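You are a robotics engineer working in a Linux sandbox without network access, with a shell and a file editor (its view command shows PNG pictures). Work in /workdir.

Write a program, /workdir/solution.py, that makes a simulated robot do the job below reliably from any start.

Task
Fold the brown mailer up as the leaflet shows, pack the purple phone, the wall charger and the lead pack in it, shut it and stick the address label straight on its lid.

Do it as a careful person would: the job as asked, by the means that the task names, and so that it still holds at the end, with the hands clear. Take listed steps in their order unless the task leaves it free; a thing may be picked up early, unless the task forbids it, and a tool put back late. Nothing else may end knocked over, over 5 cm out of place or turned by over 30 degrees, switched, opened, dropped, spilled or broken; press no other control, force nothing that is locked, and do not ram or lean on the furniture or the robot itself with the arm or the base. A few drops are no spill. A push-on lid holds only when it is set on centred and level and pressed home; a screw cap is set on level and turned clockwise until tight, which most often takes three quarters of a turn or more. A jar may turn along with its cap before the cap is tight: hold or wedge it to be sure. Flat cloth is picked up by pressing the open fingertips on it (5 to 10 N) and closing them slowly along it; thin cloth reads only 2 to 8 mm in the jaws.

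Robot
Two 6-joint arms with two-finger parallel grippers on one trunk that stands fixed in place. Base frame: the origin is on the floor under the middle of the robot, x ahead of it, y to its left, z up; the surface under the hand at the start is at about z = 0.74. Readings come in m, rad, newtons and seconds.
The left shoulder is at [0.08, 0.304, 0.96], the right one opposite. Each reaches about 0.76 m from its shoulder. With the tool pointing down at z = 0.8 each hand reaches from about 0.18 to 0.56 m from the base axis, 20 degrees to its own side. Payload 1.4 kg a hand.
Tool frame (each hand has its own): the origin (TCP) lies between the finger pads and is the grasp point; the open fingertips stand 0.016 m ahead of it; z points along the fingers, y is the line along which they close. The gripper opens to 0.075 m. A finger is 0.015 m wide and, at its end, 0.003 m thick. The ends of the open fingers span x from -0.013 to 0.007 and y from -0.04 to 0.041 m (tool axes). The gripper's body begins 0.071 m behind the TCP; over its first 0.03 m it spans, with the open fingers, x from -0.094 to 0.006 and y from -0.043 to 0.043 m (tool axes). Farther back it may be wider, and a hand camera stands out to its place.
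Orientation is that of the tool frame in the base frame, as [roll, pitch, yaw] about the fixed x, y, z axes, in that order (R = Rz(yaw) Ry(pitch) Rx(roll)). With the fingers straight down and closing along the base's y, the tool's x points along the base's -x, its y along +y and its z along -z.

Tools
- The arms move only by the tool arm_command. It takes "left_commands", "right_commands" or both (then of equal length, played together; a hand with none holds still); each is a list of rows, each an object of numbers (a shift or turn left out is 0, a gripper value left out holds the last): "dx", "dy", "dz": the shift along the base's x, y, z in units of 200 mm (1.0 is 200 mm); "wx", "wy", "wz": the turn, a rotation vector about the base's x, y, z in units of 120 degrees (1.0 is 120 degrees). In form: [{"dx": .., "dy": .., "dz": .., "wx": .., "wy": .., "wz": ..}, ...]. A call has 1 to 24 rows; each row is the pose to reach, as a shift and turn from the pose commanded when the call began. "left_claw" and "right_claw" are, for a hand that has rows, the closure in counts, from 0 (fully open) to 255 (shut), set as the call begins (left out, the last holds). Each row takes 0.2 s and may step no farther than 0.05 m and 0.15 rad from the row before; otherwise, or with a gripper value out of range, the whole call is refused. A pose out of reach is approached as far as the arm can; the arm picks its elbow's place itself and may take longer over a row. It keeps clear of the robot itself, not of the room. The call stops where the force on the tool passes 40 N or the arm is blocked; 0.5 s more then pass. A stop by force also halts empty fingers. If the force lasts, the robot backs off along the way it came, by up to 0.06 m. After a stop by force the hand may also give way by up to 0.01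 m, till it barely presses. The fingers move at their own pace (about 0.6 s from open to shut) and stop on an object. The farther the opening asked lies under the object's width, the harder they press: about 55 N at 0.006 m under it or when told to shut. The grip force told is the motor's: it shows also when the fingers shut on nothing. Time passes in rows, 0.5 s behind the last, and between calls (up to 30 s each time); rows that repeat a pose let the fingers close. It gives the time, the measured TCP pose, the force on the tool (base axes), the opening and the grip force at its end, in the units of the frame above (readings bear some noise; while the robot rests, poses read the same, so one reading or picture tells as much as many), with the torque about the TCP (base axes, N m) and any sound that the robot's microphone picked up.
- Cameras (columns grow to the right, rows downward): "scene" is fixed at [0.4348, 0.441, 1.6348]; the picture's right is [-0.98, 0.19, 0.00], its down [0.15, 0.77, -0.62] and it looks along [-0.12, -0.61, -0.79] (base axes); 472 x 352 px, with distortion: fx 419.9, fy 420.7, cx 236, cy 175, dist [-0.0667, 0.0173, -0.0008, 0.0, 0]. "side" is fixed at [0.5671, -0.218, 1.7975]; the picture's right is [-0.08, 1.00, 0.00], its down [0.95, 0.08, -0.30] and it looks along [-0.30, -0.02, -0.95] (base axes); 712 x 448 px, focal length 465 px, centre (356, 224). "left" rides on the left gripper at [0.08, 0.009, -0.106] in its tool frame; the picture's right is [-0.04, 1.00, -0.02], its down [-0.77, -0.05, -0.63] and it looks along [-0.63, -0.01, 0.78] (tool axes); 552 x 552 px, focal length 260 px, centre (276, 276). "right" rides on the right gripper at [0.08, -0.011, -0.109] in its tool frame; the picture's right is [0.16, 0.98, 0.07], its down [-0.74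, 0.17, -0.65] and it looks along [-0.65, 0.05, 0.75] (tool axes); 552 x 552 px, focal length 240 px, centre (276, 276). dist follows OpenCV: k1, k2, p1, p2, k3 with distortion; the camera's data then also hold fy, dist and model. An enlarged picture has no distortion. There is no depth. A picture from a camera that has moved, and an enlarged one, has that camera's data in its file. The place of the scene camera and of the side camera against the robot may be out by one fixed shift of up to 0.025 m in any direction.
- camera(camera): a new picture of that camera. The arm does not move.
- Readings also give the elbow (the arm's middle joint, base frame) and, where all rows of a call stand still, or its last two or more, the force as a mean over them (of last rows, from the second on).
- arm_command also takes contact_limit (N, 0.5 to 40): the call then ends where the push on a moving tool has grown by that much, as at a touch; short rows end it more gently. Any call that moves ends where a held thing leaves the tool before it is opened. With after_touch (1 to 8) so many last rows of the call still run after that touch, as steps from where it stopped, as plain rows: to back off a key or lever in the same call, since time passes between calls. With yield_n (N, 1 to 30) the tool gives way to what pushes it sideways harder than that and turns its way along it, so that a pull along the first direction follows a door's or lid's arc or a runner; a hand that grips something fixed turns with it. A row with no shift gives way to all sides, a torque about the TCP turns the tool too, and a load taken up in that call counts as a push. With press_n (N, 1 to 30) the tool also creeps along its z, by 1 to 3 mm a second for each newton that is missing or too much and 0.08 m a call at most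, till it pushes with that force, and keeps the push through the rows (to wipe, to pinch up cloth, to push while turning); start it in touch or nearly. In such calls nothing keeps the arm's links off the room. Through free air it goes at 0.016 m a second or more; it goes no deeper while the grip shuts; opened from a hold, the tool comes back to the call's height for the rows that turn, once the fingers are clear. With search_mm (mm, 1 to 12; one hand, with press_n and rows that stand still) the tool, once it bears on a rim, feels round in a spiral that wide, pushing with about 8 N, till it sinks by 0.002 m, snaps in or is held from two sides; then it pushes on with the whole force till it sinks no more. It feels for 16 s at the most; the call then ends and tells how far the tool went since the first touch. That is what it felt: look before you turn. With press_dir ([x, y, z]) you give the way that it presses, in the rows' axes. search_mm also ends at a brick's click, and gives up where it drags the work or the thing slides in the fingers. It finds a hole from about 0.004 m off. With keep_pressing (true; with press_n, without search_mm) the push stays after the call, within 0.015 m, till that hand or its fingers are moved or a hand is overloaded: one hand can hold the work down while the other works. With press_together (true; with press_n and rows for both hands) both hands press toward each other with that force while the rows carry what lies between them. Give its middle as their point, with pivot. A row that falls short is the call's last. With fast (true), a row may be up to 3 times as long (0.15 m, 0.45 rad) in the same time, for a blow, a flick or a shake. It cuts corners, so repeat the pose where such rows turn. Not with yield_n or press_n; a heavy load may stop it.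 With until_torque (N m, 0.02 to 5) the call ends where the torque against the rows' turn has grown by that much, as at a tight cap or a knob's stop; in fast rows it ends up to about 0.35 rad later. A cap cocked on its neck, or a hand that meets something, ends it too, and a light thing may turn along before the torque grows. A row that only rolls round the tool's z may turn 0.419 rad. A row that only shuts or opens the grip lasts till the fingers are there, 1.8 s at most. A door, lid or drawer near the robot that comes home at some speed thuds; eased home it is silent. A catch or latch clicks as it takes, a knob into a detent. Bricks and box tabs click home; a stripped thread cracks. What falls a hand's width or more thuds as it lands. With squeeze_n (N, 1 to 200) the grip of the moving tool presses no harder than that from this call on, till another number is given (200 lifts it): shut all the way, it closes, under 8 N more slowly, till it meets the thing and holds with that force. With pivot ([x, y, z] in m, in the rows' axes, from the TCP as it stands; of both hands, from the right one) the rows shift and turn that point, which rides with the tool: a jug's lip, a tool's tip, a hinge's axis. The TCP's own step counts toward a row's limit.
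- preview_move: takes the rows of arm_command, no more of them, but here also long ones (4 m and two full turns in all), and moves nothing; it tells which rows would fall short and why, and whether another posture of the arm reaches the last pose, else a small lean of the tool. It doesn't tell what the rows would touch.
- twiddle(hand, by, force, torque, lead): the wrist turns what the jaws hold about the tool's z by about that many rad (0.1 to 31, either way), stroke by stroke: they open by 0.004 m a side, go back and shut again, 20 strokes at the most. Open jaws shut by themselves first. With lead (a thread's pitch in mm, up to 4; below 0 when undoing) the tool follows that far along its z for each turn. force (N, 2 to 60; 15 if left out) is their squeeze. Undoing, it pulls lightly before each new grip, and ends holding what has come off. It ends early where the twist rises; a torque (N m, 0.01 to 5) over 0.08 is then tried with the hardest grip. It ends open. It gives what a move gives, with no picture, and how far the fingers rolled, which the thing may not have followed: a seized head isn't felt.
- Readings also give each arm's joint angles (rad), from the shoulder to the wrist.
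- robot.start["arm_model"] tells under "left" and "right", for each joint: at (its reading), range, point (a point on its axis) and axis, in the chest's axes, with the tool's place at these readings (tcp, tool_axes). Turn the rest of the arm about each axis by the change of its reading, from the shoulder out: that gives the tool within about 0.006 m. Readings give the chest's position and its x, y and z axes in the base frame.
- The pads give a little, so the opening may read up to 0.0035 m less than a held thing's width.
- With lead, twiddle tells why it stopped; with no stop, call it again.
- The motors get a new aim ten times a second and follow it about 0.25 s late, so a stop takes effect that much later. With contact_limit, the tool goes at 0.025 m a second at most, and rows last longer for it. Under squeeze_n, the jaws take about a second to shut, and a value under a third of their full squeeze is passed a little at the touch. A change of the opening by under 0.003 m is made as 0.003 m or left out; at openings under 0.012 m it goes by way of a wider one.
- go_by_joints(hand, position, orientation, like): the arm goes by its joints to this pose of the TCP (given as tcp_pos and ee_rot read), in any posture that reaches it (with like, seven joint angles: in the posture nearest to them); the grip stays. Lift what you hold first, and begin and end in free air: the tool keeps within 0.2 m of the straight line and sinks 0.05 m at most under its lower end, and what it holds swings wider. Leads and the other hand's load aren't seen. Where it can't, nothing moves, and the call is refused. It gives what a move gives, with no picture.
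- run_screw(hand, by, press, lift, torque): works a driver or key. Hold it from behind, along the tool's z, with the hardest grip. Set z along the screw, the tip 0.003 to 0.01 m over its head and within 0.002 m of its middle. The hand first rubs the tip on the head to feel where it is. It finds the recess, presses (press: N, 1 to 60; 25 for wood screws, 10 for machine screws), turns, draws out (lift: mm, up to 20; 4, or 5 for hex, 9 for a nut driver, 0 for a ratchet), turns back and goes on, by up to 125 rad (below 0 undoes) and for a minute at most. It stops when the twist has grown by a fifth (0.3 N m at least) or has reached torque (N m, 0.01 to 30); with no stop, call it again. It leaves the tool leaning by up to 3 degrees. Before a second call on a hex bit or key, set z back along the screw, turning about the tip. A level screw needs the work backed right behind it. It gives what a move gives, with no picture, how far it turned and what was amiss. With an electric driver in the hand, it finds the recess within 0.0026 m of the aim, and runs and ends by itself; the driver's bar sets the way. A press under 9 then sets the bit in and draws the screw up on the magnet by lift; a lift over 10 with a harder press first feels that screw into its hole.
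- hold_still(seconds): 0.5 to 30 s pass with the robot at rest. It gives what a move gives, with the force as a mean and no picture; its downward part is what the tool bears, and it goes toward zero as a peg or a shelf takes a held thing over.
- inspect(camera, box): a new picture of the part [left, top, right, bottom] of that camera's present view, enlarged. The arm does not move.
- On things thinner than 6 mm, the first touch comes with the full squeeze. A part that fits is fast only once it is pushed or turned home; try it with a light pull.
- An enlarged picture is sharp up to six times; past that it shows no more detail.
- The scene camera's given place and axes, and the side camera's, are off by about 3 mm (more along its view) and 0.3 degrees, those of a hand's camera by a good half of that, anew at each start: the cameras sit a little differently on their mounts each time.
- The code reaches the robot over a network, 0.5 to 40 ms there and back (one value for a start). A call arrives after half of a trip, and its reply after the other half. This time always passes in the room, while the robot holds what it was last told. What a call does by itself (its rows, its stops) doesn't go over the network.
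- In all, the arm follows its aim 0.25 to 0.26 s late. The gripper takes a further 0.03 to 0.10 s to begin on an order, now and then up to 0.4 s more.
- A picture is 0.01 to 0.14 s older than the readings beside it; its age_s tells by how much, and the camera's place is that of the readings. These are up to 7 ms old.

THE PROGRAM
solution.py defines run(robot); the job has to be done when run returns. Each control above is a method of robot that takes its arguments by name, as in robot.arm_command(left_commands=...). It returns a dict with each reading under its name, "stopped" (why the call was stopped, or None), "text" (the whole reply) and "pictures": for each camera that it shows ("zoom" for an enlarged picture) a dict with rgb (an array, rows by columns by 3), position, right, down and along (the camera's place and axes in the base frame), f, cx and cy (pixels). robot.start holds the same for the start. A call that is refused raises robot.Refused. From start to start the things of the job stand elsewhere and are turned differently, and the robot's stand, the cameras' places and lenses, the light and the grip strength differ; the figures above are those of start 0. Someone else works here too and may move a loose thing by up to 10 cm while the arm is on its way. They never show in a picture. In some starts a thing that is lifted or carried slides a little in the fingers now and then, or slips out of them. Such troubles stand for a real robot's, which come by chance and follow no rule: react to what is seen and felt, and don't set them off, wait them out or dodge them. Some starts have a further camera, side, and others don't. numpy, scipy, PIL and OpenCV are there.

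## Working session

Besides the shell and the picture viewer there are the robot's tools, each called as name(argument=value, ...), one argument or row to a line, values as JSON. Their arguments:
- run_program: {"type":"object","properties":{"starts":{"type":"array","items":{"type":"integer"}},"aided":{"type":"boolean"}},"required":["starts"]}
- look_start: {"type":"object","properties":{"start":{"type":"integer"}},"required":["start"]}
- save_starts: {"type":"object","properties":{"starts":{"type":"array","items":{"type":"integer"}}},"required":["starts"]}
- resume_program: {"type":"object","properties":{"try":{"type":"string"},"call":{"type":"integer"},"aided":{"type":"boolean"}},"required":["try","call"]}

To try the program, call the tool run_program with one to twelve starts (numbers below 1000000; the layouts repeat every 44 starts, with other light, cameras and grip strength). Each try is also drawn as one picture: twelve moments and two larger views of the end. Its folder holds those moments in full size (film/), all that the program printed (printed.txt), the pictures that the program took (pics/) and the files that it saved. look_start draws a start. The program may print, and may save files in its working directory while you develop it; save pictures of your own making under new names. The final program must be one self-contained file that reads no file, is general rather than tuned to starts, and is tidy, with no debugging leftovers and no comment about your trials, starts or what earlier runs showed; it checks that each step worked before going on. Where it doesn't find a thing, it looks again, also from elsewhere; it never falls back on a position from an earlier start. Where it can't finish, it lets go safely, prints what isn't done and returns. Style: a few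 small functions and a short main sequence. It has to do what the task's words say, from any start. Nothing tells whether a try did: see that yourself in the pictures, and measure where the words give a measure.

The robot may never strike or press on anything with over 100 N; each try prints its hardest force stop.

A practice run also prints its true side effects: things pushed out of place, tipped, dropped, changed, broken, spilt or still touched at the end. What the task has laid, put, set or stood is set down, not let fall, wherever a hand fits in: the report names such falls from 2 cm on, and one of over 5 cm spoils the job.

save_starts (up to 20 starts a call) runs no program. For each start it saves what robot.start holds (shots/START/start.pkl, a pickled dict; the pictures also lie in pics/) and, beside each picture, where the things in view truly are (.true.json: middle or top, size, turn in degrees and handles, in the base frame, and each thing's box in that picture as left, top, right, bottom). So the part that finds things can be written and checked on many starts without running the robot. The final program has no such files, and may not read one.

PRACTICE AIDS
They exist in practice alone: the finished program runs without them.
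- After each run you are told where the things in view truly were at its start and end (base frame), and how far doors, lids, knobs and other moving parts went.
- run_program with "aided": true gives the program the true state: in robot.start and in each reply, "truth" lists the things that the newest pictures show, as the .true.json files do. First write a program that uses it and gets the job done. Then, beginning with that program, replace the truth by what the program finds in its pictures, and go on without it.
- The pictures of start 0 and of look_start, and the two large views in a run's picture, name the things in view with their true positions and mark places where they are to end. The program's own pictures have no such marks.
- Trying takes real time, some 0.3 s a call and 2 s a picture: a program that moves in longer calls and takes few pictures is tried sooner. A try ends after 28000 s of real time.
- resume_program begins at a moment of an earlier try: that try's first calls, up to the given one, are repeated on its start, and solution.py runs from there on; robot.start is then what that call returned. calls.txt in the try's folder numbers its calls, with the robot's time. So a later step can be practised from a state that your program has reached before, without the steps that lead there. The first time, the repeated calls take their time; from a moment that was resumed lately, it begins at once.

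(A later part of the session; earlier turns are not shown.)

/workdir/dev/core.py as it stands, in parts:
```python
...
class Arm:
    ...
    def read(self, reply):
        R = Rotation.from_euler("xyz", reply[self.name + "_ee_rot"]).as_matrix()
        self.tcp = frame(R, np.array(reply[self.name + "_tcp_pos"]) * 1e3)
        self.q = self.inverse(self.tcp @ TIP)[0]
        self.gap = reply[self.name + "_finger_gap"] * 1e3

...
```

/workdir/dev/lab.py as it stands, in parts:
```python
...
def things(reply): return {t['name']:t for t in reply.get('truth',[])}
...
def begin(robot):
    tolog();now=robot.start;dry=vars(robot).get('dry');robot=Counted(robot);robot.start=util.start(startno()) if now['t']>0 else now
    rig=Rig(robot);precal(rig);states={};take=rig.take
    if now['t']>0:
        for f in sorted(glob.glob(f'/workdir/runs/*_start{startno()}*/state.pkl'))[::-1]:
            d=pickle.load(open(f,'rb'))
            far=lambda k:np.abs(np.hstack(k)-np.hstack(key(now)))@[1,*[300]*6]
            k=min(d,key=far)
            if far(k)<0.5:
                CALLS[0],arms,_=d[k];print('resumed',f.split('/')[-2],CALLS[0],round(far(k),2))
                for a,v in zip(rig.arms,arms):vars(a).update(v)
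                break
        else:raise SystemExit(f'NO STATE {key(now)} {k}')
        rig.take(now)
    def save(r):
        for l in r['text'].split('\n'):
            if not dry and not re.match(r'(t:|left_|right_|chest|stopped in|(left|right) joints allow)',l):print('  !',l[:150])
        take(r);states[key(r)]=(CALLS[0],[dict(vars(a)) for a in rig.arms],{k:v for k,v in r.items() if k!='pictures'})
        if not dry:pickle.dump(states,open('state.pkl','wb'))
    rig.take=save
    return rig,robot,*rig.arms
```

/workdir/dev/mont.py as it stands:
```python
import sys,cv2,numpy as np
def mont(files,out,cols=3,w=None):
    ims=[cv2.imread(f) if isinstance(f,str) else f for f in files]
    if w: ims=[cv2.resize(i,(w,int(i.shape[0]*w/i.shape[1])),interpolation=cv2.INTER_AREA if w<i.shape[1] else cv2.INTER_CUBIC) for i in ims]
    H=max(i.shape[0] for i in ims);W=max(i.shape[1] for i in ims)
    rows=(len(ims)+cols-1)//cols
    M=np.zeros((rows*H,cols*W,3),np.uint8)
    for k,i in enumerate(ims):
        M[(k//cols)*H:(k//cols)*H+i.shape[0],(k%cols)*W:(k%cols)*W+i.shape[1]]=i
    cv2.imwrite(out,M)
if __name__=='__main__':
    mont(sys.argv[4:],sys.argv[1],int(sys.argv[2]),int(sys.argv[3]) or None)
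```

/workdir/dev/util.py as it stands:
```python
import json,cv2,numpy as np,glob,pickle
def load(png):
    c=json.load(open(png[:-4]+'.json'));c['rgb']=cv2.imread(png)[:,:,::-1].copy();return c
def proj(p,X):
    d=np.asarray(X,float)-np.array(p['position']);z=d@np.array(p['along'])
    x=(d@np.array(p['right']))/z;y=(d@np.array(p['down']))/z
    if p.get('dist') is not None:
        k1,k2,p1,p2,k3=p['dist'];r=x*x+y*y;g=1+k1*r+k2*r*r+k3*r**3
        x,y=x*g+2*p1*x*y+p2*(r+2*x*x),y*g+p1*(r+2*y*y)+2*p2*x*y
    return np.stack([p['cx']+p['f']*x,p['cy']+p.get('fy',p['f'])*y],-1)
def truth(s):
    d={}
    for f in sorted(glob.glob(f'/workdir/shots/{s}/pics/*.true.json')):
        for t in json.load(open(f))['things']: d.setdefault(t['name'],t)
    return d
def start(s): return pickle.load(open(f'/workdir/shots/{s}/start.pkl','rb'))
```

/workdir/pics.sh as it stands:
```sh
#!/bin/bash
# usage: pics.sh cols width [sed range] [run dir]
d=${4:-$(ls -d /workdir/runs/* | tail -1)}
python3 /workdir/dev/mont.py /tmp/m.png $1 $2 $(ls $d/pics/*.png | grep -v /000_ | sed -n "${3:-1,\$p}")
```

resume_program(
  try="069_start4",
  call=232,
  aided=true,
)

```text
start 4: the program crashed; ended at 510 s after 0 calls; force stops 0; side effects: none; picture: runs/071_start4/film.png
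truly, at the start (base frame, m): brown mailer middle [0.408, -0.012, 0.743], turned -110.0 degrees; purple phone middle [0.622, 0.203, 0.75], turned -127.0 degrees; brown mailer inside top [0.412, -0.013, 0.744], turned -110.0 degrees; wall charger middle [0.33, 0.228, 0.75], turned -94.0 degrees; lead pack middle [0.555, 0.292, 0.75], turned -172.0 degrees; address label middle [0.488, -0.35, 0.817], turned -110.0 degrees; blue phone plug middle [0.396, -0.473, 0.746], turned -95.0 degrees; blue usb plug middle [0.391, -0.528, 0.747], turned -95.0 degrees; blue lead middle [0.286, -0.491, 0.744]; black banana plug middle [0.388, -0.586, 0.748], turned -95.0 degrees; black lead middle [0.275, -0.604, 0.744]; black banana plug middle [0.383, -0.642, 0.748], turned -95.0 degrees; label feeder middle [0.526, -0.364, 0.78], turned -110.0 degrees; red banana plug middle [0.378, -0.701, 0.748], turned -95.0 degrees; brown mailer right inner wall middle [0.344, -0.189, 0.743], turned to 0.0 degrees (shut 90.0, open 0.0); brown mailer right wall top middle [0.355, -0.158, 0.743], turned to 0.0 degrees (shut 90.0, open 0.0)
truly, at the end (base frame, m): address label middle [0.488, -0.35, 0.817], turned -110.0 degrees; blue lead middle [0.286, -0.491, 0.744]; blue phone plug middle [0.396, -0.473, 0.746], turned -95.0 degrees; brown mailer right wall top middle [0.361, -0.088, 0.805], turned to 87.8 degrees (shut 90.0, open 0.0); label feeder middle [0.526, -0.364, 0.78], turned -110.0 degrees; brown mailer left wall top middle [0.372, 0.09, 0.805], turned to 88.6 degrees (shut 90.0, open 0.0); blue usb plug middle [0.391, -0.528, 0.747], turned -95.0 degrees; brown mailer right outer wall middle [0.361, -0.09, 0.774], turned to 89.6 degrees (shut 90.0, open 0.0); brown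 mailer left outer wall middle [0.373, 0.092, 0.774], turned to 89.6 degrees (shut 90.0, open 0.0); brown mailer right lid wing middle [0.361, -0.082, 0.78], turned to 88.3 degrees (shut 90.0, open 0.0); brown mailer right inner wall middle [0.361, -0.085, 0.775], turned to 92.3 degrees (shut 90.0, open 0.0); brown mailer left lid wing middle [0.372, 0.084, 0.78], turned to 89.1 degrees (shut 90.0, open 0.0); brown mailer left inner wall middle [0.372, 0.087, 0.775], turned to 90.7 degrees (shut 90.0, open 0.0); black banana plug middle [0.388, -0.586, 0.748], turned -95.0 degrees; black lead middle [0.275, -0.604, 0.744]; brown mailer lid middle [0.366, 0.001, 0.803], turned to 91.0 degrees (shut 90.0, open 0.0)
truly, parts that move: brown mailer right inner wall turns from 90 (shut) to 0 (open) degrees: 0 at the start, 0 to 92.3 on the way, 92.3 at the end; brown mailer right wall top turns from 90 (shut) to 0 (open) degrees: 0 at the start, 0 to 87.8 on the way, 87.8 at the end; brown mailer left wall top turns from 90 (shut) to 0 (open) degrees: 88.6 at the start, 88.6 to 88.6 on the way, 88.6 at the end; brown mailer right outer wall turns from 90 (shut) to 0 (open) degrees: 89.6 at the start, 89.6 to 89.6 on the way, 89.6 at the end; brown mailer left outer wall turns from 90 (shut) to 0 (open) degrees: 89.6 at the start, 89.6 to 89.6 on the way, 89.6 at the end; brown mailer right lid wing turns from 90 (shut) to 0 (open) degrees: 88.3 at the start, 88.3 to 88.3 on the way, 88.3 at the end; brown mailer left lid wing turns from 90 (shut) to 0 (open) degrees: 89.1 at the start, 89.1 to 89.1 on the way, 89.1 at the end; brown mailer left inner wall turns from 90 (shut) to 0 (open) degrees: 90.7 at the start, 90.7 to 90.7 on the way, 90.7 at the end
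Traceback (most recent call last):
  File "solution.py", line 9, in run
    S.need=need;rig.obstacles=lambda:cloud(rig,S);rig.table=seen(rig,S)[2,3]
                                                            ~~~~^^^^^^^
  File "/workdir/dev/steps.py", line 51, in seen
    B=getattr(rig,'B',box(rig.reply)) if S.dry else box(rig.reply)
                                                    ~~~^^^^^^^^^^^
  File "/workdir/dev/lab.py", line 14, in box
    m=things(reply)['brown mailer'];return shift(*np.array(m['centre'])*1e3-[0,0,.8])@turn(UP,m['yaw'])
      ~~~~~~~~~~~~~^^^^^^^^^^^^^^^^
KeyError: 'brown mailer'
```

```bash
cd /workdir; ./last; ./pics.sh 4 380
```

```text
## /workdir/runs/071_start4
resumed 069_start4 233 0.06ls: cannot access '/workdir/runs/071_start4/pics/*.png': No such file or directory
Traceback (most recent call last):
  File "/workdir/dev/mont.py", line 12, in <module>
    mont(sys.argv[4:],sys.argv[1],int(sys.argv[2]),int(sys.argv[3]) or None)
    ~~~~^^^^^^^^^^^^^^^^^^^^^^^^^^^^^^^^^^^^^^^^^^^^^^^^^^^^^^^^^^^^^^^^^^^^
  File "/workdir/dev/mont.py", line 5, in mont
    H=max(i.shape[0] for i in ims);W=max(i.shape[1] for i in ims)
ValueError: max() iterable argument is empty
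```

View /tmp/m.png

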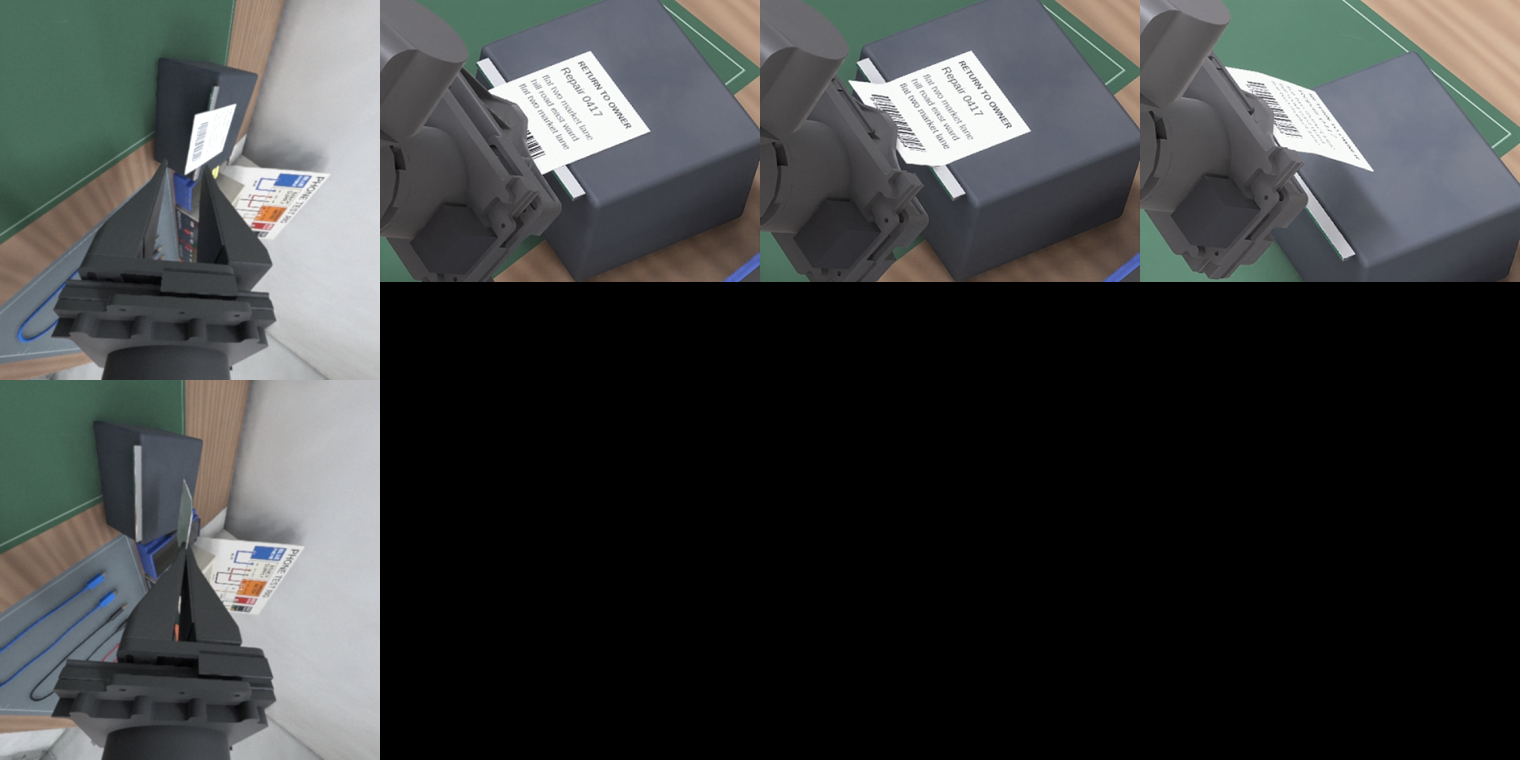

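```bash
cd /workdir; ./py <<'E'
s=open('dev/lab.py').read()
s=s.replace("    m=things(reply)['brown mailer'];return","    m=KEPT[0]=things(reply).get('brown mailer',KEPT[0]);return").replace("LAST={}","LAST={};KEPT=[None]")
s=s.replace("CALLS[0],arms,_=d[k];","CALLS[0],arms,r=d[k];KEPT[0]=things(r).get('brown mailer');")
open('dev/lab.py','w').write(s)
E
```

```text
(no output)
```

resume_program(
  try="069_start4",
  call=232,
  aided=true,
)

```text
start 4: the program ran to its end; ended at 553 s after 23 calls; force stops 0; side effects: none; picture: runs/072_start4/film.png
truly, at the start (base frame, m): brown mailer middle [0.408, -0.012, 0.743], turned -110.0 degrees; purple phone middle [0.622, 0.203, 0.75], turned -127.0 degrees; brown mailer inside top [0.412, -0.013, 0.744], turned -110.0 degrees; wall charger middle [0.33, 0.228, 0.75], turned -94.0 degrees; lead pack middle [0.555, 0.292, 0.75], turned -172.0 degrees; address label middle [0.488, -0.35, 0.817], turned -110.0 degrees; blue phone plug middle [0.396, -0.473, 0.746], turned -95.0 degrees; blue usb plug middle [0.391, -0.528, 0.747], turned -95.0 degrees; blue lead middle [0.286, -0.491, 0.744]; black banana plug middle [0.388, -0.586, 0.748], turned -95.0 degrees; black lead middle [0.275, -0.604, 0.744]; black banana plug middle [0.383, -0.642, 0.748], turned -95.0 degrees; label feeder middle [0.526, -0.364, 0.78], turned -110.0 degrees; red banana plug middle [0.378, -0.701, 0.748], turned -95.0 degrees; brown mailer right inner wall middle [0.344, -0.189, 0.743], turned to 0.0 degrees (shut 90.0, open 0.0); brown mailer right wall top middle [0.355, -0.158, 0.743], turned to 0.0 degrees (shut 90.0, open 0.0)
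truly, at the end (base frame, m): brown mailer inside top [0.314, -0.002, 0.744], turned -90.0 degrees; address label middle [0.312, -0.029, 0.804], turned -90.0 degrees; blue lead middle [0.286, -0.491, 0.744]; blue phone plug middle [0.396, -0.473, 0.746], turned -95.0 degrees; brown mailer right wall top middle [0.31, -0.09, 0.805], turned to 87.8 degrees (shut 90.0, open 0.0); brown mailer left wall top middle [0.31, 0.087, 0.805], turned to 88.6 degrees (shut 90.0, open 0.0); label feeder middle [0.526, -0.364, 0.78], turned -110.0 degrees; brown mailer right outer wall middle [0.31, -0.093, 0.774], turned to 89.6 degrees (shut 90.0, open 0.0); brown mailer left outer wall middle [0.31, 0.089, 0.774], turned to 89.6 degrees (shut 90.0, open 0.0); brown mailer right lid wing middle [0.309, -0.085, 0.78], turned to 88.3 degrees (shut 90.0, open 0.0); brown mailer right inner wall middle [0.31, -0.088, 0.775], turned to 92.3 degrees (shut 90.0, open 0.0); blue usb plug middle [0.391, -0.528, 0.747], turned -95.0 degrees; brown mailer left lid wing middle [0.31, 0.081, 0.78], turned to 89.1 degrees (shut 90.0, open 0.0); brown mailer left inner wall middle [0.31, 0.084, 0.775], turned to 90.7 degrees (shut 90.0, open 0.0); black banana plug middle [0.388, -0.586, 0.748], turned -95.0 degrees; black lead middle [0.275, -0.604, 0.744]
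truly, parts that move: brown mailer right inner wall turns from 90 (shut) to 0 (open) degrees: 0 at the start, 0 to 92.3 on the way, 92.3 at the end; brown mailer right wall top turns from 90 (shut) to 0 (open) degrees: 0 at the start, 0 to 87.8 on the way, 87.8 at the end; brown mailer left wall top turns from 90 (shut) to 0 (open) degrees: 88.6 at the start, 88.6 to 88.6 on the way, 88.6 at the end; brown mailer right outer wall turns from 90 (shut) to 0 (open) degrees: 89.6 at the start, 89.6 to 89.6 on the way, 89.6 at the end; brown mailer left outer wall turns from 90 (shut) to 0 (open) degrees: 89.6 at the start, 89.6 to 89.6 on the way, 89.6 at the end; brown mailer right lid wing turns from 90 (shut) to 0 (open) degrees: 88.3 at the start, 88.3 to 88.3 on the way, 88.3 at the end; brown mailer left lid wing turns from 90 (shut) to 0 (open) degrees: 89.1 at the start, 89.1 to 89.1 on the way, 89.1 at the end; brown mailer left inner wall turns from 90 (shut) to 0 (open) degrees: 90.7 at the start, 90.7 to 90.7 on the way, 90.7 at the end
```

```bash
cd /workdir; ./last; ./pics.sh 6 260
```

```text
## /workdir/runs/072_start4
resumed 069_start4 233 0.06
   label [array([376., -28., 831.]), -94.0, 36] 0.3
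   label [array([369., -27., 815.]), -94.0, 8] 0.3
#245 hold g0/42: [367, 1, 743] -94 B=91.2 F=89.2 ri=92.3 rt=87.8 |l [25.2 24.5 63. ] f[0.4 0.2 -3.5]
   label [array([366., -26., 806.]), -94.0, 4] 12.200000000000001
#249 out g12/0: [366, 1, 743] -94 |r [27.7 -59.9 77.9] f[-0. 1.1 0.1]
#251 wiped g0/42: [310, -2, 743] -90 |l [24.2 23.9 64.5] f[-0.2 -0.7 -4. ]
   label [array([312., -29., 804.]), -90.0, 2] 12.200000000000001
   label [array([312., -29., 804.]), -90.0, 2] 12.200000000000001
```

```bash
cd /workdir && ls dev && wc -l dev/*.py
```

```text
__pycache__
clear.py
core.py
dry.py
flatfit.py
kin.py
lab.py
layouts.py
mailer.py
main1.py
mont.py
precal.pkl
precal.py
reach.py
shape.py
steps.py
steps_063.py
util.py
   39 dev/clear.py
  342 dev/core.py
   51 dev/dry.py
   48 dev/flatfit.py
   38 dev/kin.py
   61 dev/lab.py
   14 dev/layouts.py
   54 dev/mailer.py
   12 dev/main1.py
   12 dev/mont.py
   19 dev/precal.py
   20 dev/reach.py
   32 dev/shape.py
  229 dev/steps.py
  202 dev/steps_063.py
   16 dev/util.py
 1189 total
```

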